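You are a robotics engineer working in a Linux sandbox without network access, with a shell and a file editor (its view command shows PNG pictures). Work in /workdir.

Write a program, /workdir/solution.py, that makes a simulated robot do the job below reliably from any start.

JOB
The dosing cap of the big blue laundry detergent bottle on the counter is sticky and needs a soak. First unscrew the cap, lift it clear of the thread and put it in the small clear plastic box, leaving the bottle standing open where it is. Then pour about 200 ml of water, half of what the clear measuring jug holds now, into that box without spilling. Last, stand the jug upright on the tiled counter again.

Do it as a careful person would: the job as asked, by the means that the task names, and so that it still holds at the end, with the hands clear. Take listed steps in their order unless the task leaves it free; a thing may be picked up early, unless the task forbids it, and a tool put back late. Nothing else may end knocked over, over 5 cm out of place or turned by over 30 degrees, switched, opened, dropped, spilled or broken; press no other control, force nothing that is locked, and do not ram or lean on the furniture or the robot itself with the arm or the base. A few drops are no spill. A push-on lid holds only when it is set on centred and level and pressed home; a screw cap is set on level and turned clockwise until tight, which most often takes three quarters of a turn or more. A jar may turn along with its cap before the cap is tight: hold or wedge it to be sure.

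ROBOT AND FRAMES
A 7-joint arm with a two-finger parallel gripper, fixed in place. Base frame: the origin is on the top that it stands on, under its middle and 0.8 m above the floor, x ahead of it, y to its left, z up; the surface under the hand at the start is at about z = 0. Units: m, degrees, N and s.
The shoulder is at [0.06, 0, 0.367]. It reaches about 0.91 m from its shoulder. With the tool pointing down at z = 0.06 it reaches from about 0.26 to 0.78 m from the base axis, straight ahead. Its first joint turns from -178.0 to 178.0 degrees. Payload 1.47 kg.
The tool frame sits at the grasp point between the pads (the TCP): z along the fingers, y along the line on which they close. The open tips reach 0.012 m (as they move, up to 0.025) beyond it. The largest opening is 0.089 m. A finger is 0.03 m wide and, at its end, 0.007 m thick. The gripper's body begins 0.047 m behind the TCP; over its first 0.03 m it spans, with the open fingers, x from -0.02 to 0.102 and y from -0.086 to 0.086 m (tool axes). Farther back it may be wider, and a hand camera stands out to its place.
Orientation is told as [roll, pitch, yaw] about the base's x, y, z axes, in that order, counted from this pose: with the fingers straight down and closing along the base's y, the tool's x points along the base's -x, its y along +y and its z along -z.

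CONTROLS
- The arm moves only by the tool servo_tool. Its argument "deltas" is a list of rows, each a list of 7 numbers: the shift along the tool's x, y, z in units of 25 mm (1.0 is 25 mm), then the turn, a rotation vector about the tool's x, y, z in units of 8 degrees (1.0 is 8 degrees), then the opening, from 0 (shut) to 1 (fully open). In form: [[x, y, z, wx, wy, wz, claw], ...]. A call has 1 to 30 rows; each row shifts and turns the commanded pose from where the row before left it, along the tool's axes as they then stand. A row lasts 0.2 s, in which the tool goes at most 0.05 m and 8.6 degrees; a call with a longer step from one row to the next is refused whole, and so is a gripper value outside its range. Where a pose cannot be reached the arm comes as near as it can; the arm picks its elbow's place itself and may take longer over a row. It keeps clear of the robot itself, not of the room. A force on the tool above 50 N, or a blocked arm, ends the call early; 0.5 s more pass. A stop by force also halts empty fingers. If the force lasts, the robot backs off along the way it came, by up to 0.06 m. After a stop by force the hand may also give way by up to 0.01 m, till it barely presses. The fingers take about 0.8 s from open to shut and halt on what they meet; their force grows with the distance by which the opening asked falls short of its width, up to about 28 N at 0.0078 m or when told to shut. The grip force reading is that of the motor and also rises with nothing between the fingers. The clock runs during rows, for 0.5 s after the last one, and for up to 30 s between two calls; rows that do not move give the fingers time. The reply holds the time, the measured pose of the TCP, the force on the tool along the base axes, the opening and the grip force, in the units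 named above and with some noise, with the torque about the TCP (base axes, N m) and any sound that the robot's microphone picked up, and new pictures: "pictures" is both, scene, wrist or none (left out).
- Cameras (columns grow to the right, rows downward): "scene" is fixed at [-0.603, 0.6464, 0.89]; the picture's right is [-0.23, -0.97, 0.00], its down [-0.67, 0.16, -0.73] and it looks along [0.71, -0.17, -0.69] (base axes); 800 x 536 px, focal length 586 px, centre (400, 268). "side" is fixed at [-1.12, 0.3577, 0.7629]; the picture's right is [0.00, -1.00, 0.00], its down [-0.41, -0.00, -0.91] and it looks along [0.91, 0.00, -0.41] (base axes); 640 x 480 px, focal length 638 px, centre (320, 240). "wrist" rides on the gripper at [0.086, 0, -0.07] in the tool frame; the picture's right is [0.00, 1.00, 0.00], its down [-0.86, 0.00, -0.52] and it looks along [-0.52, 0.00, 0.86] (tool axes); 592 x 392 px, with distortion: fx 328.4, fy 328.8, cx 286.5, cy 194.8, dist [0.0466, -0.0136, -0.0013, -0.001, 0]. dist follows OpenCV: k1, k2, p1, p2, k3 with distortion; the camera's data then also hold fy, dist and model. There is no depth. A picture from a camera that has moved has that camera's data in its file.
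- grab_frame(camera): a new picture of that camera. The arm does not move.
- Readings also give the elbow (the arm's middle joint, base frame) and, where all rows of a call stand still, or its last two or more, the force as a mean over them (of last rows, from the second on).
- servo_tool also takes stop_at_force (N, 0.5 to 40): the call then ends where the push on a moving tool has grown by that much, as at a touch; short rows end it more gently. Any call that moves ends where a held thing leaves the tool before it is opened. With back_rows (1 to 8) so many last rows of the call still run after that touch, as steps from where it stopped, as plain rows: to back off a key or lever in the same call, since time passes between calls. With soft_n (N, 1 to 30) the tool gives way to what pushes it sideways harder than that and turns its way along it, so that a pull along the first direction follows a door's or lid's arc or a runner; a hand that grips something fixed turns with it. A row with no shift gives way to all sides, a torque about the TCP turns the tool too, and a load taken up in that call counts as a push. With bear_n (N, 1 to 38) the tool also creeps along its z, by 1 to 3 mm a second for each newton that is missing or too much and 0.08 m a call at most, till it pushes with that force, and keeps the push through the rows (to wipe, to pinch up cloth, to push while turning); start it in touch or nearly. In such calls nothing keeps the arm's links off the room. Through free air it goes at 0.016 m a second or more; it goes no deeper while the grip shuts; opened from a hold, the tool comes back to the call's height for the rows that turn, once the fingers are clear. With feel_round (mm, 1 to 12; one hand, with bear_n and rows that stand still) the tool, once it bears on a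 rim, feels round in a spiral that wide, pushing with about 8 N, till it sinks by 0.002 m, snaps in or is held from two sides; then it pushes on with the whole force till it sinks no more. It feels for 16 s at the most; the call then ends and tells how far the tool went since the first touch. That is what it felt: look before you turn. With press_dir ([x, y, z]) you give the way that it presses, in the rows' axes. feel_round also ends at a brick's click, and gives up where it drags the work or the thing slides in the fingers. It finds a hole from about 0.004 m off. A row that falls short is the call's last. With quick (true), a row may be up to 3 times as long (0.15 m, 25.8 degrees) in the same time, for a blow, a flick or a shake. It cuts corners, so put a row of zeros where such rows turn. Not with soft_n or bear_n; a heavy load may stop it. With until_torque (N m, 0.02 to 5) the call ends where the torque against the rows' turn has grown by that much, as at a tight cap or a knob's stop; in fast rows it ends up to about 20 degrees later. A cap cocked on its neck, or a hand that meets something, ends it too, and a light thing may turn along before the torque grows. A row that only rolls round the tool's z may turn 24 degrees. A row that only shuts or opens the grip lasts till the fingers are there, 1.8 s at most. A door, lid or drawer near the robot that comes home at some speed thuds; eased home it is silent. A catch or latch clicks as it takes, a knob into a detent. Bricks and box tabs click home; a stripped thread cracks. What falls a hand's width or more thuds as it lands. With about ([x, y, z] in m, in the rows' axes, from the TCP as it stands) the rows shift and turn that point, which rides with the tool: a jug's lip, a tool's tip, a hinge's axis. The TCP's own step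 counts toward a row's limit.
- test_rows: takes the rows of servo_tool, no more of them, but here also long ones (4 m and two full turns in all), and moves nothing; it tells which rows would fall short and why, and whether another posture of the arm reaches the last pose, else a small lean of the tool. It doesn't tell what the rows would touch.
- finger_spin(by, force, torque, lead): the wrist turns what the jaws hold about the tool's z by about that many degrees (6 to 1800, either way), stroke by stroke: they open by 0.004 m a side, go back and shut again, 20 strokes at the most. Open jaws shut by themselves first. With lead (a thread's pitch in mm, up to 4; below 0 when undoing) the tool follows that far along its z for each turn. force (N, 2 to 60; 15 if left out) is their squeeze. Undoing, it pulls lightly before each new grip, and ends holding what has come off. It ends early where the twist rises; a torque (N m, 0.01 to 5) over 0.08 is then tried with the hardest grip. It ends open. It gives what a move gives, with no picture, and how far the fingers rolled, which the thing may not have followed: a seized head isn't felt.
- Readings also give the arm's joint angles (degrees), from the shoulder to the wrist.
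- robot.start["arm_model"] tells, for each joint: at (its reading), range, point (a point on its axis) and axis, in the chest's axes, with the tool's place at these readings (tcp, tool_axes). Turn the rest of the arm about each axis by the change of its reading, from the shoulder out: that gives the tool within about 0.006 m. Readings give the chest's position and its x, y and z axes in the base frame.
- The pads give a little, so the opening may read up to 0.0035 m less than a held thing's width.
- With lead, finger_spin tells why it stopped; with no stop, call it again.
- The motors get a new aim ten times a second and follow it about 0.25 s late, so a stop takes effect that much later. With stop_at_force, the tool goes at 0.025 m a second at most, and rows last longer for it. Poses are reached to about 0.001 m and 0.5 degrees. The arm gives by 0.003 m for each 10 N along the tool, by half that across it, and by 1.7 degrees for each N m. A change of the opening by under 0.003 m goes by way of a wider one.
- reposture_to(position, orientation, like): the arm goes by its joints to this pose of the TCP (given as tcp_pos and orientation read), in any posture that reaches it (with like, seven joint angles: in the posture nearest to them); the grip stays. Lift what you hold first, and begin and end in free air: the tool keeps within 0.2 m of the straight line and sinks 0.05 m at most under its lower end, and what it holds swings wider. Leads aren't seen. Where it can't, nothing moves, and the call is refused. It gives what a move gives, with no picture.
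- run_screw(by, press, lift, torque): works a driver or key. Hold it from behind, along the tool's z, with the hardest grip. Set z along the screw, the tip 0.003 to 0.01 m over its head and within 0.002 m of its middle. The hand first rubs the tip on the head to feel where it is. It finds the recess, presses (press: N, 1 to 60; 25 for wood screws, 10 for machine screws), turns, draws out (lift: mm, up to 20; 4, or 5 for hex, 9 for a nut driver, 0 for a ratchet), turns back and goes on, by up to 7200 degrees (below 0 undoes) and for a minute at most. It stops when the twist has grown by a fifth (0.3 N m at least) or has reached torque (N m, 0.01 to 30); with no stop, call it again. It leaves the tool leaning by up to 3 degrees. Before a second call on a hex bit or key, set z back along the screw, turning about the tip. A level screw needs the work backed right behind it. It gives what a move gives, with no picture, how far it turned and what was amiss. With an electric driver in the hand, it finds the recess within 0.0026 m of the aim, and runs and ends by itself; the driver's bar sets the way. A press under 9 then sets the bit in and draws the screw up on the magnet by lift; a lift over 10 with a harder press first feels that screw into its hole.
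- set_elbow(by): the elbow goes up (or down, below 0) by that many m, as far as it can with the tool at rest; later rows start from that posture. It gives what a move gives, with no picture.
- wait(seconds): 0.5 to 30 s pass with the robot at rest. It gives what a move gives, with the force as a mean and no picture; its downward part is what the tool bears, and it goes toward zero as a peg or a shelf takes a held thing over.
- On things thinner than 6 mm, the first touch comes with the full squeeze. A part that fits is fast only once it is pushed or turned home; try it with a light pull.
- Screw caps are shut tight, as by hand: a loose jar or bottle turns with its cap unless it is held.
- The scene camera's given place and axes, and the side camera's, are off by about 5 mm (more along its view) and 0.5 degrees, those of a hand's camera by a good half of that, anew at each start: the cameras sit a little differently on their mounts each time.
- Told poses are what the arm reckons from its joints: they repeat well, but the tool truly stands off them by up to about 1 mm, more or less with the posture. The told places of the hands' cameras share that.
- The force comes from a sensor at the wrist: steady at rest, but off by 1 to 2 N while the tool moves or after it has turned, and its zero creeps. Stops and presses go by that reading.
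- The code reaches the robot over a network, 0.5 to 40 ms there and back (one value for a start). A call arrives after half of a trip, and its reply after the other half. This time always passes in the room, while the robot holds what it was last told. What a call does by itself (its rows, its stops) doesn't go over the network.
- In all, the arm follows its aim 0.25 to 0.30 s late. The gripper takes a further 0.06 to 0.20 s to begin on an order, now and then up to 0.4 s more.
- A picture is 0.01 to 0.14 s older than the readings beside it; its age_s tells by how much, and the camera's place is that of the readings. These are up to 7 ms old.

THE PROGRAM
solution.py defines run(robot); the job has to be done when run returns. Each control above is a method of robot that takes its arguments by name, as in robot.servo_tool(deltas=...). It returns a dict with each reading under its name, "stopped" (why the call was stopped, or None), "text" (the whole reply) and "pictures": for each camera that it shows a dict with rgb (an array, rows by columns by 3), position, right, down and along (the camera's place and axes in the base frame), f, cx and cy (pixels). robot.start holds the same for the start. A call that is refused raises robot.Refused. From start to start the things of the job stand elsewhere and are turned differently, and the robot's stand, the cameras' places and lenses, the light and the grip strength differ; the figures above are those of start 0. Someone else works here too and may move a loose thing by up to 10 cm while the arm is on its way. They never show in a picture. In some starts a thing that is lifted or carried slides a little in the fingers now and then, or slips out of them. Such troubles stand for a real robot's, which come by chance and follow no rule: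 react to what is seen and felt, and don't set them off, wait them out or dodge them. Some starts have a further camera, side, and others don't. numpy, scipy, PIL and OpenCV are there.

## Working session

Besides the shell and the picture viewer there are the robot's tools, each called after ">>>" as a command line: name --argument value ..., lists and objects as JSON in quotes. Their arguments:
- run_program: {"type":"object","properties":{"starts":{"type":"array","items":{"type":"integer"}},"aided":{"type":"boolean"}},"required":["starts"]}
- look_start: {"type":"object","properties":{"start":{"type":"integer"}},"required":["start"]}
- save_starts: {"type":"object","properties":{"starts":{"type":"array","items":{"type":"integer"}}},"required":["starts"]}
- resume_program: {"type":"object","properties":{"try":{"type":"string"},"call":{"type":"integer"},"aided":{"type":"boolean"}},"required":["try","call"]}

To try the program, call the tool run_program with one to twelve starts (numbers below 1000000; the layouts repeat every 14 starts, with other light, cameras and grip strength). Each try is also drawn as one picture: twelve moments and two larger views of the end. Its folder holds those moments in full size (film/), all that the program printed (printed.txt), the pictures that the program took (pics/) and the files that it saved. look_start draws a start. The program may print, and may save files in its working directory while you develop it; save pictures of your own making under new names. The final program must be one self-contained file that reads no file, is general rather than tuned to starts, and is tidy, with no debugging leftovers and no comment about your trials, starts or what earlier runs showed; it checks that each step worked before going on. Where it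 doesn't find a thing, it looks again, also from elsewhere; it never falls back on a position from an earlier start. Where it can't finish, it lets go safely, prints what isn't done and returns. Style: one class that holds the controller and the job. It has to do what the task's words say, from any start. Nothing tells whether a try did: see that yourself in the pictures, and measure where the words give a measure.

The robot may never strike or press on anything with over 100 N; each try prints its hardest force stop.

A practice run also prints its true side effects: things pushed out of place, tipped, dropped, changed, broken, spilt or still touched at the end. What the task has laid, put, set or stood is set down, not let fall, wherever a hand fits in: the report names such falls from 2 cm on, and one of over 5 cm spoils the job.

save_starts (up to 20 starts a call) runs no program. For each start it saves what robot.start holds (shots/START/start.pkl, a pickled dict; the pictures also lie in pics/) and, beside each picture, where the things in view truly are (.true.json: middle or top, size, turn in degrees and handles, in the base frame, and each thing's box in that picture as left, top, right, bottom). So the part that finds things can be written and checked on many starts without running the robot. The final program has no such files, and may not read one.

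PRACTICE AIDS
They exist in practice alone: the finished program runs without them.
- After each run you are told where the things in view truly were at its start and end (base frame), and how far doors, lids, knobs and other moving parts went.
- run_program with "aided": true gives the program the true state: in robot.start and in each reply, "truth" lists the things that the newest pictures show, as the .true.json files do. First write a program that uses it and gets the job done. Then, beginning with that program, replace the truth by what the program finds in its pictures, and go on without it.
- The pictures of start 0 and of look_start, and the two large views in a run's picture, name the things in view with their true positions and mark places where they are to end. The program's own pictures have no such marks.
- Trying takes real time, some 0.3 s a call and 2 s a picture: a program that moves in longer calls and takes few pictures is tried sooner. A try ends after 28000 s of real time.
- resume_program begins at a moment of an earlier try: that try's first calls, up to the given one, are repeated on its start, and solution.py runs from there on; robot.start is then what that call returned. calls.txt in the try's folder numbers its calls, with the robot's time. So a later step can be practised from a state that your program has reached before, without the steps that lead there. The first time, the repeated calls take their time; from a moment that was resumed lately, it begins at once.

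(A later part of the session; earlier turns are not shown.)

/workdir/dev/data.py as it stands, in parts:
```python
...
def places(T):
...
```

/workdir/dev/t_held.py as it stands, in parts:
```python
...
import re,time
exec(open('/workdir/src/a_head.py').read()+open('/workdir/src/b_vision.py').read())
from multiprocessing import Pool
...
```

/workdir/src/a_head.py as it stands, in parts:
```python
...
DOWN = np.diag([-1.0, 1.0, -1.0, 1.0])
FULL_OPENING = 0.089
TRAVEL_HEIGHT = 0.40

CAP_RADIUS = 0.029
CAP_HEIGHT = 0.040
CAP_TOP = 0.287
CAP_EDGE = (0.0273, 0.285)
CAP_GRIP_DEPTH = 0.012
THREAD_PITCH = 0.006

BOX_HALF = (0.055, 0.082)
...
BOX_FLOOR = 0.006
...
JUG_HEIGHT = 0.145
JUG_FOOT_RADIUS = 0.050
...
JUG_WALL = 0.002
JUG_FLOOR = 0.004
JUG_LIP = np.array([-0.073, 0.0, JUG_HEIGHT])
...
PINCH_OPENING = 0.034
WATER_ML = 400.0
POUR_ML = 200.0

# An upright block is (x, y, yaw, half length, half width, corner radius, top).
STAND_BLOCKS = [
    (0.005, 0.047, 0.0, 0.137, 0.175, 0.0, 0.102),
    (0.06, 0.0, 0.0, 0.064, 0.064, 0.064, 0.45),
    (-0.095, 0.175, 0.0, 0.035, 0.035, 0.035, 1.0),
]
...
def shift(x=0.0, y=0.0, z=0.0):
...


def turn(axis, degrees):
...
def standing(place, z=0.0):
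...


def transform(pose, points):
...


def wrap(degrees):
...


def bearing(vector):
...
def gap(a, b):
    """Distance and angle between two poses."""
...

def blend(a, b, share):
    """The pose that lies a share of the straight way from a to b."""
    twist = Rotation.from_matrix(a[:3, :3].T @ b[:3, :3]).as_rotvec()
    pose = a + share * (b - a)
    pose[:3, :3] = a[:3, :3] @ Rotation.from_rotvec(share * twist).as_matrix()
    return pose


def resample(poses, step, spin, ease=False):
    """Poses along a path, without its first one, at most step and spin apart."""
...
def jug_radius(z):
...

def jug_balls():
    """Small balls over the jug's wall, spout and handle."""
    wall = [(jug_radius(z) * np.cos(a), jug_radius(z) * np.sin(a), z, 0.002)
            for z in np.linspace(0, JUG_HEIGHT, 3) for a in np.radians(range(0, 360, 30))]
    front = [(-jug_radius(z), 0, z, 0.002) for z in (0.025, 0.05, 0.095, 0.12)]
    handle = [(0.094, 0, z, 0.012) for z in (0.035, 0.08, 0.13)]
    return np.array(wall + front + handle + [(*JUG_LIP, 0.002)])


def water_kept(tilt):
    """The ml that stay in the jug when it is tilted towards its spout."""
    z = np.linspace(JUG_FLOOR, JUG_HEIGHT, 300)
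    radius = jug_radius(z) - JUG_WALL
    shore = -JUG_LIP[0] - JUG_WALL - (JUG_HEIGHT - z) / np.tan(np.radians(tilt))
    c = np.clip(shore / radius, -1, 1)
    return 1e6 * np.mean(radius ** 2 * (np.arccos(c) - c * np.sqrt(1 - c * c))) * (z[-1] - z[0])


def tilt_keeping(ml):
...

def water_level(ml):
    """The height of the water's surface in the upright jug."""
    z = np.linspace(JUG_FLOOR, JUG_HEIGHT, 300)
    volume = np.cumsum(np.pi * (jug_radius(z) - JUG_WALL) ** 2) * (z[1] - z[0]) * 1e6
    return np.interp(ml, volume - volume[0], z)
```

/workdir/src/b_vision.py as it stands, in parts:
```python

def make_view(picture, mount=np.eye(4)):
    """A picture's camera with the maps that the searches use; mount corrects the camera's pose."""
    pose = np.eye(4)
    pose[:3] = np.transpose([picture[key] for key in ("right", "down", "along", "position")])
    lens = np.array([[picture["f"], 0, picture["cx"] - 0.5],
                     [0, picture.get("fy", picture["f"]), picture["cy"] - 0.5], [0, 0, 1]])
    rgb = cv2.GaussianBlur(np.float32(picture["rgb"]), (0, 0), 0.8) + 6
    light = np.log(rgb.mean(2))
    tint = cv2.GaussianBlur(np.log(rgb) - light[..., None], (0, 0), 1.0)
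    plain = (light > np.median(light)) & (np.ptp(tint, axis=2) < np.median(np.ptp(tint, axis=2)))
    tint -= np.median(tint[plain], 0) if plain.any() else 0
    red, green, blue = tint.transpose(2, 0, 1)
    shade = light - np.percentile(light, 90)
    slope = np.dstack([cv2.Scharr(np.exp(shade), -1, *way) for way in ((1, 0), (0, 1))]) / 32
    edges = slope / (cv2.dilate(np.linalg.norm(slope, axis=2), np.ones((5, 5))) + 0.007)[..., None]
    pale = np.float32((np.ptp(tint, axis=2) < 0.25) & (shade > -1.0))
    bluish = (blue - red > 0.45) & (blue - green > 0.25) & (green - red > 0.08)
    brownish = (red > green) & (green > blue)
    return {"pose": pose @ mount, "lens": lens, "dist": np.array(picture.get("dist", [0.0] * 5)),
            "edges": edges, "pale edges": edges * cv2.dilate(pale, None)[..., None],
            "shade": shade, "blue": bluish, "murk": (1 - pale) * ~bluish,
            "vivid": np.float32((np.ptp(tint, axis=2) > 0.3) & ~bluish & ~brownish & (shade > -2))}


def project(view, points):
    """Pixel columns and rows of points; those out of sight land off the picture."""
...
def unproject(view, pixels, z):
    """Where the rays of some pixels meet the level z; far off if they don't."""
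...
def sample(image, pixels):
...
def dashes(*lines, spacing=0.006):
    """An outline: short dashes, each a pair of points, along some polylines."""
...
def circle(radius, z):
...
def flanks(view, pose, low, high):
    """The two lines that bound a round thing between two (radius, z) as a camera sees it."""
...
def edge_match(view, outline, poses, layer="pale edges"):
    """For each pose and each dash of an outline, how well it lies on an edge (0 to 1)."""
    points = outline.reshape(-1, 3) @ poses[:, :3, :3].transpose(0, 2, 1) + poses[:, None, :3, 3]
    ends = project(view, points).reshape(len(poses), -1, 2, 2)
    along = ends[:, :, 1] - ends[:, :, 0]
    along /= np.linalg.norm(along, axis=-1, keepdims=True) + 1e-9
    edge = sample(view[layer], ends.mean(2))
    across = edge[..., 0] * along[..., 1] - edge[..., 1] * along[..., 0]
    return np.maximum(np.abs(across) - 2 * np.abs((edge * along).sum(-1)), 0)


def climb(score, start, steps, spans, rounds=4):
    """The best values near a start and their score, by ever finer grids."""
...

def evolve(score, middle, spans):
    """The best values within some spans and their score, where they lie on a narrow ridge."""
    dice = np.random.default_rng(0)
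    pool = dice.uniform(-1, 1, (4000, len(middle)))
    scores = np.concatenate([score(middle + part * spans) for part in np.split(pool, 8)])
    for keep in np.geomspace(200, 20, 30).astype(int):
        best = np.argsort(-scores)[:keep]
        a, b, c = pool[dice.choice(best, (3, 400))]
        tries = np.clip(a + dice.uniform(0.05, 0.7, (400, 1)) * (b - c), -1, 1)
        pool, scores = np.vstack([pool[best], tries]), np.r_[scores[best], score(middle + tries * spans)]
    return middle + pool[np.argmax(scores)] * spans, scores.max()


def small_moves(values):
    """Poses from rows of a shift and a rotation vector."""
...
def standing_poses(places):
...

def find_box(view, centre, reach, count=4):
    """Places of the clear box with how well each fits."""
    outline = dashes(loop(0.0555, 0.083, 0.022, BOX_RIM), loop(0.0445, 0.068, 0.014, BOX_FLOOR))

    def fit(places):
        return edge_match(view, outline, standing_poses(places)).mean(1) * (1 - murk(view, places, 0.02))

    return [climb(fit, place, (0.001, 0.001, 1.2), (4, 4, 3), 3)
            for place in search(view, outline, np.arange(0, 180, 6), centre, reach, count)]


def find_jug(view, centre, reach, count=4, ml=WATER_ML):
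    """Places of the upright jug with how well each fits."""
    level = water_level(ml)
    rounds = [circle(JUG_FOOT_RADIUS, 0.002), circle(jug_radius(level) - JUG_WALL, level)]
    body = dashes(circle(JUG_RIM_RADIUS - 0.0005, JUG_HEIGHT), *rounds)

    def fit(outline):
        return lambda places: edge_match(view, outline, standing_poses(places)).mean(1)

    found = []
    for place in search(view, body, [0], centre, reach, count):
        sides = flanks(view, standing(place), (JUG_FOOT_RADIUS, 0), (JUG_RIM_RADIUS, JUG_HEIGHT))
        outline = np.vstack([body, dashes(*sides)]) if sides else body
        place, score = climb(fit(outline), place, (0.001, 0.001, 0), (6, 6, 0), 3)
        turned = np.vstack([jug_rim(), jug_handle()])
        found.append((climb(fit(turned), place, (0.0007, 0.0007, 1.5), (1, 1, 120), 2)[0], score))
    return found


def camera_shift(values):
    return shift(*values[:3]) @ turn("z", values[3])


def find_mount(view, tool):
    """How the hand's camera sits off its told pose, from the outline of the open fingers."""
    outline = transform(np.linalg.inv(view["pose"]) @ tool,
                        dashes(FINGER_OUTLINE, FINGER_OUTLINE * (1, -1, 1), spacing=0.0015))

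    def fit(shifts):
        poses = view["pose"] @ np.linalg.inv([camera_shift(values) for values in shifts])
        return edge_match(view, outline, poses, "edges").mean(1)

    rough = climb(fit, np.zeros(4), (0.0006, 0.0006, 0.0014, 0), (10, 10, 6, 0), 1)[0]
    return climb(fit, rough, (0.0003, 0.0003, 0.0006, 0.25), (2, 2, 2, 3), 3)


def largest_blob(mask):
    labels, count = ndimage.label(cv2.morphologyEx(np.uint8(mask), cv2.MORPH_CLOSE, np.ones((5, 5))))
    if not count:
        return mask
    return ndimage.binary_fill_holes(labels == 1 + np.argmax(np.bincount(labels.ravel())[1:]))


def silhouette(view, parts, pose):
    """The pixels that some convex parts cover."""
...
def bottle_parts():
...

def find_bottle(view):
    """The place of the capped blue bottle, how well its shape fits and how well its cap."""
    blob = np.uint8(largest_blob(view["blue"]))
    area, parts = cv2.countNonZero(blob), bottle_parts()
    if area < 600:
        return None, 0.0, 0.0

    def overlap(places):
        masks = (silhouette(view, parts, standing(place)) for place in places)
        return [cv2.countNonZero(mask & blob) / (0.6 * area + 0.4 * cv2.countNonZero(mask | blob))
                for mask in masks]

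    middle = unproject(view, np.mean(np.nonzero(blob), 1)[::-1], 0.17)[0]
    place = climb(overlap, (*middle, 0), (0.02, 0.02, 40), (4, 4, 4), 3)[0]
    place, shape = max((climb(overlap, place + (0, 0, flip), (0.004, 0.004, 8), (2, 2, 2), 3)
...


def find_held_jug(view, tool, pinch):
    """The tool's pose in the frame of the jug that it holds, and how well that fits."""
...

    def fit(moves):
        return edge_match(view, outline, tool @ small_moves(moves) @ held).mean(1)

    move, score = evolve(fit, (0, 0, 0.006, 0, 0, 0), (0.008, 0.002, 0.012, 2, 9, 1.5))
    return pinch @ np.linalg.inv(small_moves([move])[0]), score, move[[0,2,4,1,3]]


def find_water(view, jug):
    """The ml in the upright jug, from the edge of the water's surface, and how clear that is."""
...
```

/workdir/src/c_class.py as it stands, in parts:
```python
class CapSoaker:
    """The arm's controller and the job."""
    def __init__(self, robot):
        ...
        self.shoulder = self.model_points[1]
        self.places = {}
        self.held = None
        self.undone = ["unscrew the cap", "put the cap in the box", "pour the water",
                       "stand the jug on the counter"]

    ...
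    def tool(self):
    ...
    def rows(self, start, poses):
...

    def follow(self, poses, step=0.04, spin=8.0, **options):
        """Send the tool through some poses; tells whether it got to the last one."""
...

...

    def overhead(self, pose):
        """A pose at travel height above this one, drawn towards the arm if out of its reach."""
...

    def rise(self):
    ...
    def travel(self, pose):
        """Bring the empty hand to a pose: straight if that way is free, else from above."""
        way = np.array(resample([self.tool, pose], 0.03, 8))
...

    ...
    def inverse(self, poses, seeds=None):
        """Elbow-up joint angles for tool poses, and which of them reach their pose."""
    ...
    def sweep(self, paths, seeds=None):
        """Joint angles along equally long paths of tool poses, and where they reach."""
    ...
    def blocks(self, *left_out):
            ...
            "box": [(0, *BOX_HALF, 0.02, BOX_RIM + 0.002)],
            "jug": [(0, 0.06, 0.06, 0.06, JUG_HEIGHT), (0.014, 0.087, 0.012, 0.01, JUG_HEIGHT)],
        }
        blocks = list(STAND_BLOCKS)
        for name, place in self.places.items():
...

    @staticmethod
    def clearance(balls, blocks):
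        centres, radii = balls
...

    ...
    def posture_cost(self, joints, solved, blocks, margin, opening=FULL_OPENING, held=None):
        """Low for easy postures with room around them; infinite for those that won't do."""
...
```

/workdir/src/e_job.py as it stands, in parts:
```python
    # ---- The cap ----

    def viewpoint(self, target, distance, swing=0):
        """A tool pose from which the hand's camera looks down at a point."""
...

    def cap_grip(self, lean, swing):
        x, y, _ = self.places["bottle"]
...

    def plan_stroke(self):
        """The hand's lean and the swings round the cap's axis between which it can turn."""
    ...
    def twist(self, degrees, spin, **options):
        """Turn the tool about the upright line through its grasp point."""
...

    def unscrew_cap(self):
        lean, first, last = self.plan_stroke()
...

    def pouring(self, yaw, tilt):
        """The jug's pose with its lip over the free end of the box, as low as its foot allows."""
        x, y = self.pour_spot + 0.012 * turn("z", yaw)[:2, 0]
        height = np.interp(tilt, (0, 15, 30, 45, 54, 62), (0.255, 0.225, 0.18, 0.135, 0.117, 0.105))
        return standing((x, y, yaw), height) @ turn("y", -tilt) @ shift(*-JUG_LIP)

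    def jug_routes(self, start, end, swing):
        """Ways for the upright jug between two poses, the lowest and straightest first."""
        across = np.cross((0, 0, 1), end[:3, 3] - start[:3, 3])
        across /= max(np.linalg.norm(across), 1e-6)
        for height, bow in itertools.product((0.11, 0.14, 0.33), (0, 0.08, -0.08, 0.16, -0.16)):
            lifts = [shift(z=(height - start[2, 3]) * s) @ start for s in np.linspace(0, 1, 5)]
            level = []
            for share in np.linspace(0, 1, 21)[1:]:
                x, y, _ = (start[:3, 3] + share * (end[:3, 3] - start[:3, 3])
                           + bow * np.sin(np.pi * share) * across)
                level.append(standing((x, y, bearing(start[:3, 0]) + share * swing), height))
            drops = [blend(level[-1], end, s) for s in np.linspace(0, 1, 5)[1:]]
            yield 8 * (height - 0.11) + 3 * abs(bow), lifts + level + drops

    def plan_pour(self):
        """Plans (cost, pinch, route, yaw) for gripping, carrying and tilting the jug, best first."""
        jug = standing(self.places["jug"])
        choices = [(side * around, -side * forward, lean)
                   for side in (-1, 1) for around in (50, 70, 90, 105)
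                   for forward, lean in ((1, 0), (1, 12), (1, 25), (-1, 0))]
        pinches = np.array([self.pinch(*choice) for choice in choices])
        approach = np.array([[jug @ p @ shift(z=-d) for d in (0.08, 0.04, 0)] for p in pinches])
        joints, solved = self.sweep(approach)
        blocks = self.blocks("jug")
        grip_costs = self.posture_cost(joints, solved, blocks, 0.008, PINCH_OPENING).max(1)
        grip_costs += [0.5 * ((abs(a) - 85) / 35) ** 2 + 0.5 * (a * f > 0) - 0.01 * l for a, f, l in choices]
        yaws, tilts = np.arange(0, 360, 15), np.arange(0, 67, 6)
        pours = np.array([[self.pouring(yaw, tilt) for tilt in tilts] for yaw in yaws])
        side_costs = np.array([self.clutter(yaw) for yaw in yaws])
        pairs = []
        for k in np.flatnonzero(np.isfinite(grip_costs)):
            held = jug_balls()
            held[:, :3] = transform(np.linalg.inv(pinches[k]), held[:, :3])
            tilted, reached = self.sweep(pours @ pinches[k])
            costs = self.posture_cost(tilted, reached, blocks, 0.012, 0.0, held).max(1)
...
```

```bash
cd /workdir && grep -h '^stroke' runs/012_start{0,2}/log.txt runs/010_start10/log.txt | cut -c1-30 && python - <<'E'
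s=open('src/b_vision.py').read()
a=s.index('def find_bottle'); b=s.index('def find_held_jug')
s=s[:a]+'''def overlap(view, blob, parts):
    """A score for places of a shape: how well it covers a blob, of which a part may be hidden."""
    area = cv2.countNonZero(blob)

    def fit(places):
        masks = (silhouette(view, parts, pose) for pose in standing_poses(places))
        return [cv2.countNonZero(mask & blob) / (0.6 * area + 0.4 * cv2.countNonZero(mask | blob))
                for mask in masks]

    return fit


def find_bottle(view, guess=None):
    """The place of the blue bottle with how well it fits, in a list of one or none."""
    blob = largest_blob(view["blue"])
    if blob.sum() < 600:
        return []
    fit = overlap(view, blob, bottle_parts())
    if guess is None or fit([guess])[0] < 0.8:
        middle = unproject(view, np.mean(np.nonzero(blob), 1)[::-1], 0.17)[0]
        guess = climb(fit, (*middle, 0), (0.02, 0.02, 40), (4, 4, 4), 3)[0]
    place, score = best_of([climb(fit, guess + (0, 0, flip), (0.004, 0.004, 8), (2, 2, 3), 3)
                            for flip in (0, 180)])
    sides = flanks(view, standing(place), (CAP_RADIUS, CAP_TOP - CAP_HEIGHT), CAP_EDGE)
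    outline = dashes(circle(*CAP_EDGE), *sides, spacing=0.003)
    place, _ = climb(lambda tries: edge_match(view, outline, standing_poses(tries), "edges"),
                     place, (0.0006, 0.0006, 0), (12, 12, 0), 3)
    return [(place, score)]


def find_loose_cap(view, bottle):
    """The place of the cap, standing or lying off its bottle, in a list of one or none."""
    hidden = cv2.dilate(silhouette(view, bottle_parts(), standing(bottle)), np.ones((25, 25)))
    blob = largest_blob(ndimage.binary_opening(view["blue"] & (hidden == 0), np.ones((9, 9))))
    if blob.sum() < 150:
        return []
    upright = np.vstack([circle(CAP_RADIUS, 0.003), circle(CAP_EDGE[0], CAP_HEIGHT + 0.003)])[::2]
    lying = transform(shift(-0.023, 0, CAP_RADIUS) @ turn("y", 90), upright)
    middle = unproject(view, np.mean(np.nonzero(blob), 1)[::-1], 0.026)[0]
    return [best_of([climb(overlap(view, blob, [shape]), (*middle, 0), (0.003, 0.003, 20),
                           (2, 2, turns), 3) for shape, turns in ((upright, 0), (lying, 4))])]


'''+s[b:]
s=s.replace("small_moves([move])[0]), score, move[[0,2,4,1,3]]","small_moves([move])[0]), score")
a=s.index('def find_water')
s=s[:a]+'''def find_water(view, place):
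    """The ml in the standing jug, from the edge of the water's surface, and how clear it is."""
    ring = dashes(circle(JUG_FOOT_RADIUS, 0), spacing=0.003)

    def fit(tries):
        poses = small_moves(np.c_[tries, 0 * tries])
        poses[:, :3, :3] *= (jug_radius(tries[:, 2, None, None]) - JUG_WALL) / JUG_FOOT_RADIUS
        return edge_match(view, ring, poses)

    surface, score = evolve(fit, (*place[:2], 0.041), (0.003, 0.003, 0.021))
    return water_below(surface[2]), score
'''
s=s.replace('''    if not count:
        return mask
    return ndimage.binary_fill_holes(labels == 1 + np.argmax(np.bincount(labels.ravel())[1:]))''','''    largest = 1 + np.argmax(np.bincount(labels.ravel(), minlength=2)[1:])
    return np.uint8(ndimage.binary_fill_holes(labels == largest))''').replace("labels, count = ndimage.label(","labels, _ = ndimage.label(")
s=s.replace('''    """For each pose and each dash of an outline, how well it lies on an edge (0 to 1)."""''','''    """How well an outline lies on the picture's edges (0 to 1), for each of some poses."""''')
s=s.replace("np.abs((edge * along).sum(-1)), 0)","np.abs((edge * along).sum(-1)), 0).mean(1)")
import re
s=re.sub(r'(edge_match\(view, outline, .*?)\.mean\(1\)',r'\1',s)
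s=s.replace('''def evolve(''','''def best_of(sightings):
    return max(sightings, key=lambda sighting: sighting[1], default=(None, 0.0))


def evolve(''')
open('src/b_vision.py','w').write(s)

s=open('src/a_head.py').read()
a=s.index('def water_level')
s=s[:a]+'''def water_below(level):
    """The ml in the upright jug when it is filled to a height."""
    low, high = jug_radius(JUG_FLOOR) - JUG_WALL, jug_radius(level) - JUG_WALL
    return 1e6 * np.pi * (level - JUG_FLOOR) * (low * low + low * high + high * high) / 3


def water_level(ml):
    return optimize.brentq(lambda level: water_below(level) - ml, 0, JUG_HEIGHT)

'''
s=s.replace("THREAD_PITCH = 0.006","THREAD_PITCH = 0.004").replace("TRAVEL_HEIGHT = 0.40\n","TRAVEL_HEIGHT = 0.40\nLOOKOUT_HEIGHT = 0.46\nCLOSE_HEIGHT = 0.28\n")
s=s.replace("POUR_ML = 200.0\n",'''POUR_ML = 200.0
POUR_HEAD = 3.0  # The flow dies down while the water still stands this much tilt over the lip.

# For each thing: the height to look at, and the score from which a sighting counts as sure.
LOOK_AT = {"bottle": 0.2, "box": 0.03, "jug": 0.1, "cap": 0.03}
SURE = {"bottle": 0.85, "box": 0.39, "jug": 0.27, "cap": 0.8}
''')
s=s.replace('''def blend(''','''def apart(a, b):
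    """The distance between two places."""
    return np.hypot(a[0] - b[0], a[1] - b[1])


def blend(''')
open('src/a_head.py','w').write(s)

s=open('src/c_class.py').read()
s=s.replace('''        self.places = {}
        self.held = None
''','''        self.cameras = [camera for camera in robot.start["pictures"] if camera != "wrist"]
        self.mounts = []
        self.places = {}
        self.water = WATER_ML
        self.held = None
        self.trail = []
''')
a=s.index('    def follow('); b=s.index('    def overhead(')
s=s[:a]+'''    def note(self, reading):
        """Take in a reply, and notice if what the hand held is gone."""
        self.reading = reading
        if reading["opening"] < 0.002 or "left the tool" in (reading["stopped"] or ""):
            self.held = None

    def follow(self, poses, step=0.04, spin=8.0, **options):
        """Send the tool through some poses; tells whether it got to the last one."""
        path, dodges = resample([self.aim, *poses], step, spin, ease=not options), 2
        while path:
            part = path[:30]
            self.note(self.robot.servo_tool(deltas=self.rows(self.aim, part), **options))
            misses = np.array([gap(self.tool, pose) for pose in part]) / (0.002, 1.2)
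            arrived = not self.reading["stopped"] and misses[-1].max() < 5
            done = len(part) if arrived else np.argmin(misses.sum(1))
            self.aim = part[-1] if arrived and misses[-1].max() < 1 else self.tool
            self.trail, path = self.trail + path[:done], path[done:]
            if dodges and "robot's body" in (self.reading["stopped"] or ""):
                dodges -= 1
                self.note(self.robot.set_elbow(by=-0.01))
                path = resample([self.aim, *path], step, spin)
            elif not arrived:
                return False
        return True

    def move(self, poses, step=0.04, spin=8.0):
        held = self.held
        if not self.follow(poses, step, spin):
            raise RuntimeError(f"a move ended early ({self.reading['stopped'] or 'out of reach'})")
        self.expect(held)

    def expect(self, held):
        if self.held != held:
            raise RuntimeError(f"the {held} slipped out of the hand")

    def grip(self, width):
        self.claw = float(np.clip(width / FULL_OPENING, 0, 1))
        self.held, self.trail = None, [self.aim]
        self.note(self.robot.servo_tool(deltas=[[0, 0, 0, 0, 0, 0, self.claw]]))
        return self.reading["opening"]

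    def load(self, seconds=0.6):
        """The downward force on the resting tool."""
        held = self.held
        self.note(self.robot.wait(seconds=seconds))
        self.expect(held)
        return -self.reading.get("mean force", self.reading["wrist_force"])[2]

    def reposture(self, joints):
        """Go by the joints to another posture, in free air."""
        held, count = self.held, int(np.abs(joints - self.joints)[:4].max() // 50) + 1
        postures = np.linspace(self.joints, joints, 8 * count + 1)[1:]
        for leg in postures.reshape(count, 8, 7):
            poses = list(self.forward(leg)[0])
            angles = Rotation.from_matrix((poses[-1] @ DOWN)[:3, :3]).as_euler("xyz", degrees=True)
            try:
                self.note(self.robot.reposture_to(
                    position=poses[-1][:3, 3].tolist(), orientation=angles.tolist(),
                    like=leg[-1].tolist()))
            except self.robot.Refused:
                self.move(poses)
                continue
            self.aim = self.tool
            self.trail.append(self.aim)
            self.expect(held)
            if self.reading["stopped"]:
                raise RuntimeError(f"a move ended early ({self.reading['stopped']})")

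'''+s[b:]
s=s.replace('''        """Bring the empty hand to a pose: straight''','''        """Bring the hand to a pose: straight''')
s=s.replace('''(0.014, 0.087, 0.012, 0.01, JUG_HEIGHT)],
''','''(0.014, 0.087, 0.012, 0.01, JUG_HEIGHT)],
            "cap": [],
''')
open('src/c_class.py','w').write(s)
E
cat > src/d_look.py <<'E'

    # ---- Looking ----

    def look(self, camera="wrist"):
        picture = self.robot.grab_frame(camera=camera)["pictures"][camera]
        if camera != "wrist":
            return make_view(picture)
        if len(self.mounts) < 3 and self.reading["opening"] > FULL_OPENING - 0.0006:
            mount, score = find_mount(make_view(picture), self.tool)
            self.mounts += [mount] * int(score > 0.35)
        return make_view(picture, np.median(self.mounts or [np.zeros(6)], 0))

    def sightings(self, name, view, centre=(0, 0), reach=0.95):
        """The places where a thing may stand in a picture, each with a score."""
        if name == "bottle":
            return find_bottle(view, self.places.get("bottle"))
        if name == "cap":
            return find_loose_cap(view, self.places["bottle"])
        if name == "box":
            return find_box(view, centre, reach)
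        return find_jug(view, centre, reach, self.water)

    def survey(self, name):
        """Sightings of a thing by the fixed cameras."""
        return [found for camera in self.cameras
                for found in self.sightings(name, self.look(camera))]

    def go_and_look(self, target, height, swing=0):
        """Point the hand's camera at a target from about a height, if the arm can, and look."""
        outward = bearing(np.asarray(target) - self.shoulder)
        poses, costs = [], []
        for side, lean, up in itertools.product(range(-120, 121, 20), range(-10, 71, 10), (0, 0.1)):
            pose = turn("z", outward + 180 + side) @ turn("y", lean) @ DOWN
            eye, sight = transform(pose, [(0.086, 0, -0.07), (-0.39, 0, 0.92)])
            distance = (target[2] - height - up - eye[2]) / sight[2]
            poses.append(shift(*(target - eye - distance * sight)) @ pose)
            costs.append(((side - swing) / 90) ** 2 + ((lean - 20) / 25) ** 2 + 20 * up)
        joints, solved = self.inverse(np.array(poses))
        costs = costs + self.posture_cost(joints, solved, self.blocks(), 0.03)
        if np.isfinite(costs.min()):
            self.travel(poses[np.argmin(costs)])
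        return self.look()

    def locate(self, name, height=LOOKOUT_HEIGHT):
        """Follow up the likeliest places of a thing until the hand's camera is sure of it."""
        leads = [(place, 1.0 if other == name else 0.85 * SURE[name])
                 for other, place in self.places.items()]
        visited = []
        for swing in (0, 0, 60, -60, 0, 100, -100, 30):
            if visited or name not in self.places:
                leads += self.survey(name)
            target, _ = best_of([(place, min(score, 2 * SURE[name])
                                  * 0.6 ** sum(apart(place, v) < 0.08 for v in visited))
                                 for place, score in leads] + [(self.tool[:3, 3], 0.0)])
            view = self.go_and_look((*target[:2], LOOK_AT[name]),
                                    LOOKOUT_HEIGHT if visited else height, swing)
            place, score = best_of(self.sightings(name, view, target, 0.35))
            visited.append(target)
            if place is None:
                continue
            expected = name in self.places and apart(place, self.places[name]) < 0.03
            if score > SURE[name] * (0.8 if expected else 1.0):
                self.places[name] = place
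                return view
            leads.append((place, score))
        raise RuntimeError(f"the {name} was not found")

    def still_there(self, name, view, leeway=0.012):
        """Whether a picture shows a thing where it was; if so, its place is made more exact."""
        before = self.places[name]
        place, score = best_of(self.sightings(name, view, before, 0.11))
        if score < 0.6 * SURE[name] or apart(place, before) > leeway:
            return False
        self.places[name] = place
        return True

    def find_things(self):
        for name in ("bottle", "box", "jug"):
            place, score = best_of(self.survey(name))
            if score > 0.9 * SURE[name]:
                self.places[name] = place
        self.rise()
        self.grip(FULL_OPENING)
        for name in ("box", "bottle", "jug"):
            self.locate(name)

E
python - <<'E'
old=open('/workdir/src/e_job.py').read()
open('/workdir/dev/e_job_aided_old.py','w').write(old)
def part(a,b): return old[old.index(a):old.index(b)]
new='''    # ---- The cap ----

'''+part('    def cap_grip','    def unscrew_cap')+'''    def reach_cap(self):
        """Bring the open fingers round the cap; gives the stroke that they can make there."""
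        for _ in range(4):
            lean, first, last = self.plan_stroke()
            self.travel(self.cap_grip(lean, 0) @ shift(z=-0.12))
            if self.still_there("bottle", self.look()):
                self.travel(self.cap_grip(lean, first) @ shift(z=-0.065))
                if self.still_there("bottle", self.look()):
                    grip = self.cap_grip(lean, first)
                    self.move([grip @ shift(z=-0.045)], 0.02)
                    if self.follow([grip], stop_at_force=6) and self.bottle_turn() is not None:
                        return lean, first, last
                    self.move([grip @ shift(z=-0.065)], 0.02)
            self.locate("bottle")
        raise RuntimeError("the hand didn't get round the cap")

    def bottle_turn(self):
        """How far the bottle under the hand has turned; None if it isn't in its place."""
        place, _ = best_of(self.sightings("bottle", self.look()))
        if place is None or apart(place, self.places["bottle"]) > 0.01:
            return None
        return wrap(2 * (place[2] - self.places["bottle"][2])) / 2

    def swing_round_cap(self, lean, end, pitch=0.0):
        """Turn the hand about the cap's axis to a swing, rising with a thread's pitch."""
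        start = wrap(bearing(self.tool[:3, 1]) - bearing(self.cap_grip(lean, 0)[:3, 1]))
        self.move([shift(z=pitch * (swing - start) / 360) @ self.cap_grip(lean, swing)
                   for swing in np.linspace(start, end, 5)])

    def grip_cap(self):
        if not 2 * CAP_RADIUS - 0.007 < self.grip(0) < 2 * CAP_RADIUS + 0.004:
            raise RuntimeError("the fingers didn't close on the cap")

    def loosen_cap(self, lean, first):
        """Break the cap loose while pressing the bottle on the counter, so that it can't turn."""
        for press in (22, 27, 32):
            self.grip_cap()
            down = (-self.tool[2, :3]).tolist()
            self.twist(0, 1, bear_n=press, soft_n=1, press_dir=down)
            rest = self.reading["moment"][2]
            self.twist(6, 1, bear_n=press, soft_n=2, press_dir=down)
            self.twist(18, 3, bear_n=press, soft_n=3, press_dir=down)
            loose = abs(self.reading["moment"][2] - rest) < 0.4
            self.twist(0, 1, bear_n=1, soft_n=3, press_dir=down)
            self.grip(0.075)
            self.swing_round_cap(lean, first)
            turned = self.bottle_turn()
            if turned is None:
                raise RuntimeError("the bottle shifted under the hand")
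            if loose and turned < 15:
                return
            if turned > 8:
                self.swing_round_cap(lean, first + turned)
                self.grip_cap()
                self.swing_round_cap(lean, first)
                self.grip(0.075)
        raise RuntimeError("the cap didn't come loose")

    def unscrew_cap(self):
        """Ends with the cap in the hand, above the neck; gives the hand's lean."""
        lean, first, last = self.reach_cap()
        self.loosen_cap(lean, first)
        for turned in np.arange(last - first, 1200, last - first):
            self.grip_cap()
            self.swing_round_cap(lean, last, THREAD_PITCH)
            if turned > 300 and self.follow([shift(z=0.055) @ self.aim], stop_at_force=5):
                if self.reading["opening"] > CAP_HEIGHT - 0.005:
                    self.held = "cap"
                return lean
            self.grip(0.075)
            self.swing_round_cap(lean, first)
        raise RuntimeError("the cap didn't come off its thread")

    def best_pose(self, poses, costs, *left_out):
        """The one of some poses for holding the cap that suits the arm best."""
        joints, solved = self.inverse(np.array(poses))
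        costs = costs + self.posture_cost(joints, solved, self.blocks(*left_out), 0.003, 0.07)
        if not np.isfinite(costs.min()):
            raise RuntimeError("there is no room for the hand")
        return poses[np.argmin(costs)]

    def set_cap_down(self, lean):
        """Set the held cap on the floor of the box, at the end that is farther from the arm."""
        for _ in range(4):
            box = standing(self.places["box"])
            end = np.sign((box[:2, 3] - self.shoulder[:2]) @ box[:2, 1])
            spot = box @ shift(0, 0.02 * end, BOX_FLOOR + CAP_HEIGHT - CAP_GRIP_DEPTH)
            ways = list(itertools.product((0, 180), (0, -20, 20), {min(lean, 35), 20}))
            pose = self.best_pose([spot @ turn("z", a + b) @ turn("y", c) @ DOWN for a, b, c in ways],
                                  [abs(b) / 60 + abs(c - lean) / 8 for _, b, c in ways], "box")
            self.travel(pose @ shift(z=-0.2))
            if self.still_there("box", self.look()):
                pose = shift(*(self.places["box"][:2] - box[:2, 3])) @ pose
                self.move([shift(z=0.11) @ pose, shift(z=0.08) @ pose])
                self.follow([shift(z=-0.012) @ pose], stop_at_force=3)
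                self.expect("cap")
                resting = self.tool[2, 3] < pose[2, 3] + 0.03
                if resting:
                    self.grip(self.reading["opening"] + 0.011)
                self.move([shift(z=0.11) @ pose], 0.02)
                if resting:
                    return
            self.locate("box")
        raise RuntimeError("the cap didn't go into the box")

    def pick_cap_up(self):
        spot = standing(self.places["cap"], 0.03)
        ways = list(itertools.product(range(0, 360, 30), (0, 20)))
        pose = self.best_pose([spot @ turn("z", a) @ turn("y", b) @ DOWN for a, b in ways],
                              [3 * (a % 90 > 0) + b / 20 for a, b in ways])
        self.travel(shift(z=0.08) @ pose)
        if self.follow([pose], stop_at_force=4) and self.grip(0) > CAP_HEIGHT - 0.005:
            self.held = "cap"
        self.move([shift(z=0.1) @ pose], 0.02)

    def put_cap_in_box(self, lean):
        for _ in range(4):
            if self.held:
                self.unless_it_slips(self.set_cap_down, lean)
            self.grip(FULL_OPENING)
            place, score = best_of(self.sightings("cap", self.locate("box", CLOSE_HEIGHT)))
            self.places.pop("cap", None)
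            if score > 0.8 * SURE["cap"]:
                self.places["cap"] = place
            else:
                self.locate("cap")
            if (np.abs(self.cap_in_box()) < np.array(BOX_HALF) - 0.02).all():
                return
            self.unless_it_slips(self.pick_cap_up)
            lean = 0
        raise RuntimeError("the cap isn't in the box")

    def cap_in_box(self):
        """The cap's place in the box's frame."""
        return transform(np.linalg.inv(standing(self.places["box"])), self.places["cap"])[:2]

    # ---- The jug ----

'''+part('    @staticmethod\n    def pinch','    def pouring')+'''    def pouring(self, yaw, tilt):
        """The jug's pose with its lip over the free end of the box, as low as its foot allows."""
        box = standing(self.places["box"])
        spot = box[:2, 3] + 0.033 * box[:2, 1] * np.sign(box[:2, 1] @ self.free_end)
        x, y = spot + 0.012 * turn("z", yaw)[:2, 0]
        z = np.interp(tilt, (0, 15, 30, 45, 54, 62), (0.255, 0.225, 0.18, 0.135, 0.117, 0.105))
        return standing((x, y, yaw), z) @ turn("y", -tilt) @ shift(*-JUG_LIP)

    @staticmethod
    def jug_routes(start, end, swing):
        """Ways for the upright jug between two poses, each with the cost of its detour."""
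        across = np.cross((0, 0, 1), end[:3, 3] - start[:3, 3])
        across /= max(np.linalg.norm(across), 1e-6)
        for height, bow in itertools.product((0.11, 0.14, 0.33), (0, 0.08, -0.08, 0.16, -0.16)):
            lifts = [shift(z=(height - start[2, 3]) * s) @ start for s in np.linspace(0, 1, 5)]
            level = []
            for share in np.linspace(0, 1, 21)[1:]:
                x, y, _ = (start[:3, 3] + share * (end[:3, 3] - start[:3, 3])
                           + bow * np.sin(np.pi * share) * across)
                level.append(standing((x, y, bearing(start[:3, 0]) + share * swing), height))
            drops = [blend(level[-1], end, s) for s in np.linspace(0, 1, 5)[1:]]
            yield 8 * (height - 0.11) + 3 * abs(bow), lifts + level + drops

    def clutter(self, yaw, views):
        """The share of coloured things on the counter where the tilted jug's foot would hang."""
        patch = list(itertools.product(np.linspace(0, 0.11, 9), np.linspace(-0.06, 0.06, 9), [-0.04]))
        points = transform(self.pouring(yaw, 0), patch)
        return max(sample(view["vivid"], project(view, points)).mean() for view in views)

    def plan_pour(self, views):
        """The pinch, the route to the box and the yaw for pouring that suit the arm best."""
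        jug, blocks = standing(self.places["jug"]), self.blocks("jug")
        choices = [(side * around, -side * forward, lean)
                   for side in (-1, 1) for around in (50, 70, 90, 105)
                   for forward, lean in ((1, 0), (1, 12), (1, 25), (-1, 0))]
        pinches = np.array([self.pinch(*choice) for choice in choices])
        approach = np.array([[jug @ p @ shift(z=-d) for d in (0.08, 0.04, 0)] for p in pinches])
        joints, solved = self.sweep(approach)
        grip_costs = self.posture_cost(joints, solved, blocks, 0.008, PINCH_OPENING).max(1)
        grip_costs += [0.5 * ((abs(around) - 85) / 35) ** 2 + (around * facing > 0) - 0.01 * lean
                       for around, facing, lean in choices]
        yaws, tilts = np.arange(0, 360, 15), np.linspace(0, 69, 12)
        pours = np.array([[self.pouring(yaw, tilt) for tilt in tilts] for yaw in yaws])
        side_costs = 60 * np.array([self.clutter(yaw, views) for yaw in yaws])
        pairs = []
        for k in np.flatnonzero(np.isfinite(grip_costs)):
            tilted, reached = self.sweep(pours @ pinches[k])
            costs = self.posture_cost(tilted, reached, blocks, 0.012, 0.0, jug_balls(pinches[k]))
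            whirl = np.maximum(np.abs(np.diff(tilted, axis=1)).max((1, 2)) / 6 - 1.5, 0)
            costs = grip_costs[k] + costs.max(1) + side_costs + whirl
            for n in np.flatnonzero(np.isfinite(costs)):
                change = tilted[n, 0] - joints[k, -1]
                rough = change[0] - change[6]
                swing = rough + wrap(yaws[n] - self.places["jug"][2] - rough)
                pairs.append((costs[n] + abs(swing) / 200, k, n, swing))
        least, plan = np.inf, None
        for cost, k, n, swing in sorted(pairs)[:60]:
            if cost > least:
                break
            detours, routes = zip(*self.jug_routes(jug, pours[n, 0], swing))
            carried, reached = self.sweep(routes @ pinches[k], joints[[k] * len(routes), -1])
            costs = self.posture_cost(carried, reached, blocks, 0.008, 0.0,
                                      jug_balls(pinches[k], 0.01))
            costs = cost + np.array(detours) + costs[:, 2:].max(1)
            if costs.min() < least:
                least, plan = costs.min(), (pinches[k], routes[np.argmin(costs)], yaws[n])
        if plan is None:
            raise RuntimeError("there is no way to bring the jug to the box")
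        return plan

    def take_jug(self):
        """Pinch the jug's wall and lift it off the counter; gives the plan for pouring."""
        for _ in range(4):
            pinch, route, yaw = self.plan_pour([self.look("scene")])
            planned = self.places["jug"]
            self.grip(PINCH_OPENING)
            self.travel(route[0] @ pinch @ shift(z=-0.08))
            if (self.still_there("jug", self.look())
                    and abs(wrap(self.places["jug"][2] - planned[2])) < 10):
                jug = standing(self.places["jug"])
                route[:5] = [jug @ np.linalg.inv(route[0]) @ pose for pose in route[:5]]
                self.move([jug @ pinch @ shift(z=-0.065)], 0.015)
                if self.follow([jug @ pinch], stop_at_force=4):
                    empty = self.load()
                    if 0.002 < self.grip(0) < 0.012:
                        self.held = "jug"
                        self.move([route[1] @ pinch], 0.005)
                        if self.load() - empty < 2:
                            raise RuntimeError("the jug doesn't hang in the fingers")
                        return pinch, route, yaw
                    self.grip(PINCH_OPENING)
                self.move([jug @ pinch @ shift(z=-0.08)], 0.015)
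            self.locate("jug")
        raise RuntimeError("the fingers didn't get hold of the jug")

    def measure_pinch(self, pinch):
        """The tool's pose on the jug as it is now, since the jug may slide between the pads."""
        found, score = find_held_jug(self.look(), self.tool, pinch)
        return found if score > 0.2 else pinch

    def box_in_place(self):
        """Whether the box under the held jug stands where it was seen last."""
        if self.still_there("box", self.look()):
            return True
        place, _ = best_of([found for camera in self.cameras for found in
                            self.sightings("box", self.look(camera), self.places["box"], 0.12)])
        return place is not None and apart(place, self.places["box"]) < 0.03

    def tip_jug(self, pinch, yaw, goal):
        """Tilt the jug about its lip to a goal and right it again; gives the pinch at the end."""
        def tilt_through(tilts, spin):
            self.move([self.pouring(yaw, tilt) @ pinch for tilt in tilts], 0.01, spin)

        tilt_through(range(3, 46, 3), 3)
        pinch = self.measure_pinch(pinch)
        tilt_through([50], 1.5)
        before, tilt = self.load(), 50
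        for aim in (goal - 3, goal, goal, goal):
            tilt_through(np.linspace(tilt, aim, 4)[1:], 0.4)
            poured = (before - self.load(3 if aim < goal else 5)) / 0.00981
            pinch = self.measure_pinch(pinch)
            tilt = np.degrees(np.arccos((self.tool @ np.linalg.inv(pinch))[2, 2]))
            if tilt > goal - 1 or poured > POUR_ML + 40:
                break
        self.water = WATER_ML - POUR_ML
        tilt_through([58, 54, 50, 45], 3)
        pinch = self.measure_pinch(pinch)
        tilt_through(range(42, -1, -3), 3)
        return pinch

    def stand_jug(self, pinch, route):
        self.move([pose @ pinch for pose in route[:3:-1]], 0.02, 5)
        self.move([shift(z=0.03) @ route[0] @ pinch], 0.01)
        if self.follow([shift(z=-0.02) @ route[0] @ pinch], 0.003, stop_at_force=4):
            raise RuntimeError("the jug didn't meet the counter")
        self.grip(PINCH_OPENING)
        self.move([self.tool @ shift(z=-0.08)], 0.02)

    def pour_once(self, goal):
        pinch, route, yaw = self.take_jug()
        self.move([route[4] @ pinch], 0.006)
        self.move([pose @ pinch for pose in route[5:]], 0.02, 5)
        pinch = self.measure_pinch(pinch)
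        if self.box_in_place():
            pinch = self.tip_jug(pinch, yaw, goal)
        self.stand_jug(pinch, route)

    def read_jug(self):
        """Find the jug standing on the counter and see how much it holds."""
        self.grip(FULL_OPENING)
        for swing in (0, 60, -60):
            self.locate("jug", CLOSE_HEIGHT)
            view = self.go_and_look((*self.places["jug"][:2], LOOK_AT["jug"]), 0.24, swing)
            if self.still_there("jug", view):
                ml, score = find_water(view, self.places["jug"])
                if score > 0.25:
                    self.water = ml
                    break
        return self.water

    def pour_water(self):
        box = standing(self.places["box"])
        self.free_end = -np.copysign(1, self.cap_in_box()[1]) * box[:2, 1]
        goal = tilt_keeping(WATER_ML - POUR_ML) + POUR_HEAD
        self.locate("bottle")
        full = np.clip(self.read_jug(), WATER_ML - 20, WATER_ML + 20)
        for _ in range(4):
            self.unless_it_slips(self.pour_once, goal)
            poured = full - self.read_jug()
            if poured > POUR_ML - 28:
                return poured
            goal += 0.7 * (poured > POUR_ML / 2)
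            self.locate("box")
        raise RuntimeError(f"only {max(poured, 0):.0f} ml were poured")

    # ---- The job ----

    def unless_it_slips(self, step, *arguments):
        """Do a step with a thing in the hand; if that slips out, just lift the hand clear."""
        try:
            step(*arguments)
        except RuntimeError as trouble:
            if self.held or self.claw > 0:
                raise
            print(f"Looking again: {trouble}.")
            self.load(1.5)
            self.rise()

    def let_go(self):
        """Take what the hand holds back the way it came, set it down there and draw back."""
        if self.held:
            home = self.trail[0]
            way = [pose for pose in self.trail[::-1] if gap(pose, home)[0] > 0.04]
            self.follow(way + [shift(z=0.04) @ home], 0.02, 3)
            self.follow([shift(z=home[2, 3] - self.tool[2, 3] - 0.01) @ self.aim], stop_at_force=4)
        self.grip(self.reading["opening"] + 0.025)
        self.follow([self.aim @ shift(z=-0.07)], 0.02)
        self.rise()

    def run(self):
        try:
            self.find_things()
            lean = self.unscrew_cap()
            del self.undone[0]
            self.put_cap_in_box(lean)
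            del self.undone[0]
            poured = self.pour_water()
            self.undone.clear()
            self.rise()
            print(f"Done: the cap soaks in about {poured:.0f} ml and the jug stands again.")
        except (RuntimeError, self.robot.Refused) as trouble:
            print(f"Stopped: {trouble}. Not done: {', '.join(self.undone) or 'draw the hand back'}.")
            try:
                self.let_go()
            except (RuntimeError, self.robot.Refused) as further:
                print(f"The hand could not draw back: {further}.")


def run(robot):
    CapSoaker(robot).run()
'''
open('/workdir/src/e_job.py','w').write(new)
s=open('/workdir/src/b_vision.py').read()
s=s.replace("def make_view(picture, mount=np.eye(4)):","def make_view(picture, mount=(0.0,) * 6):").replace('"pose": pose @ mount,','"pose": pose @ small_moves([mount])[0],')
a=s.index('def camera_shift'); b=s.index('def find_mount'); s=s[:a]+s[b:]
a=s.index('    def fit(shifts)'); b=s.index('def largest_blob')
s=s[:a]+'''    def fit(moves):
        return edge_match(view, outline, view["pose"] @ small_moves(-moves), "edges")

    rough, _ = climb(fit, np.zeros(6), (0.0006, 0.0006, 0.0014, 0, 0, 0), (12, 12, 7, 0, 0, 0), 1)
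    return climb(fit, rough, (0.0003, 0.0003, 0.0006, 0, 0, 0.25), (2, 2, 2, 0, 0, 3), 3)


'''+s[b:]
s=s.replace("def find_box(view, centre, reach, count=4):","def find_box(view, centre, reach):").replace("def find_jug(view, centre, reach, count=4, ml=WATER_ML):","def find_jug(view, centre, reach, ml):").replace("centre, reach, count)","centre, reach)")
open('/workdir/src/b_vision.py','w').write(s)
s=open('/workdir/src/a_head.py').read()
a=s.index('def jug_balls'); b=s.index('def water_kept')
s=s[:a]+'''def jug_balls(pinch, sag=0.0):
    """Small balls over the held jug's wall, spout and handle, in tool axes."""
    wall = [(jug_radius(z) * np.cos(a), jug_radius(z) * np.sin(a), z, 0.002)
            for z in np.linspace(-sag, JUG_HEIGHT, 3) for a in np.radians(range(0, 360, 30))]
    front = [(-jug_radius(z), 0, z, 0.002) for z in (0.025, 0.05, 0.095, 0.12)]
    handle = [(0.094, 0, z, 0.012) for z in (0.035, 0.08, 0.13)]
    balls = np.array(wall + front + handle + [(*JUG_LIP, 0.002)])
    return np.c_[transform(np.linalg.inv(pinch), balls[:, :3]), balls[:, 3]]


'''+s[b:]
open('/workdir/src/a_head.py','w').write(s)
s=open('/workdir/src/c_class.py').read().replace("        self.water = WATER_ML\n","        self.free_end = None\n        self.water = WATER_ML\n"); open('/workdir/src/c_class.py','w').write(s)
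E
mv src/z_aided.py dev/z_aided_old.py
cat > src/z_log.py <<'E'


import pickle, time
def _fmt(x):
    if isinstance(x, dict): return 'view'
    if isinstance(x, (float, np.floating)): return f'{x:.3f}'
    if isinstance(x, np.ndarray): return 'T' + _fmt(tuple(x[:3, 3])) if x.shape == (4, 4) else _fmt(tuple(x))
    if isinstance(x, (list, tuple)): return '(' + ' '.join(map(_fmt, x if len(x) < 8 and not (len(x) > 1 and getattr(x[1], 'shape', 0) == (4, 4)) else x[-1:])) + ')'
    return str(x)
class Logged(CapSoaker):
    n = 0
    def log(self, *a):
        r = self.reading
        print(*map(_fmt, a), '|', r['time'], *r['tcp_pos'], 'o', *r['orientation'], 'F', *r['wrist_force'], 'M', *r['moment'], 'op', r['opening'], r['finger_force'], 'q', *[round(x) for x in r['joint angles']], (r['stopped'] or '')[:70], file=self.file, flush=True)
    def look(self, camera='wrist'):
        grab = self.robot.grab_frame; got = {}
        class R:
            def grab_frame(s, camera): got.update(grab(camera=camera)); return got
        robot, self.robot = self.robot, R()
        v = CapSoaker.look(self, camera); self.robot = robot; self.n += 1
        pickle.dump(dict(pic=got['pictures'][camera], tool=self.tool, held=self.held, places=dict(self.places), water=self.water, mount=np.median(self.mounts, 0) if camera == 'wrist' and self.mounts else np.zeros(6), truth=got.get('truth')), open(f'{self.n:02d}_{camera}.pkl', 'wb'))
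        self.log('look', self.n, camera)
        return v
    def measure_pinch(self, pinch):
        v = self.look(); found, score = find_held_jug(v, self.tool, pinch)
        d = np.linalg.inv(found) @ pinch
        self.log('PINCH', score, 1000 * d[:3, 3], Rotation.from_matrix(d[:3, :3]).as_rotvec(degrees=True), 'tilt', np.degrees(np.arccos((self.tool @ np.linalg.inv(found))[2, 2])))
        pickle.dump((pinch, found), open(f'{self.n:02d}.pinch', 'wb'))
        look, self.look = self.look, lambda: v
        real, globals()['find_held_jug'] = find_held_jug, lambda *a: (found, score)
        try: return CapSoaker.measure_pinch(self, pinch)
        finally: del self.look; globals()['find_held_jug'] = real
def _wrap(name):
    def f(self, *a, **k):
        r = getattr(CapSoaker, name)(self, *a, **k); self.log(name, *a, *k.items(), '->', r); return r
    setattr(Logged, name, f)
for _n in 'sightings still_there follow grip load reposture twist plan_stroke plan_pour bottle_turn read_jug box_in_place cap_in_box locate'.split(): _wrap(_n)
def run(robot):
    a = Logged(robot); a.file = open('log.txt', 'w')
    fw = find_water
    def w(*x): r = fw(*x); a.log('WATER', r); return r
    globals()['find_water'] = w
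    a.run()
E
cat > build.sh <<'E'
cat src/a_head.py src/b_vision.py src/c_class.py src/d_look.py src/e_job.py $1 > solution.py
E
sh build.sh src/z_log.py; python -c "import solution"; python -m pyflakes solution.py 2>&1 | head
```

```text
stroke 20 -39 39 | 16.4 0.0779
stroke 60 -33 33 | 17.6 0.0139
stroke 20 -60 60 | 18.6 0.5535
python3.13: No module named pyflakes
```

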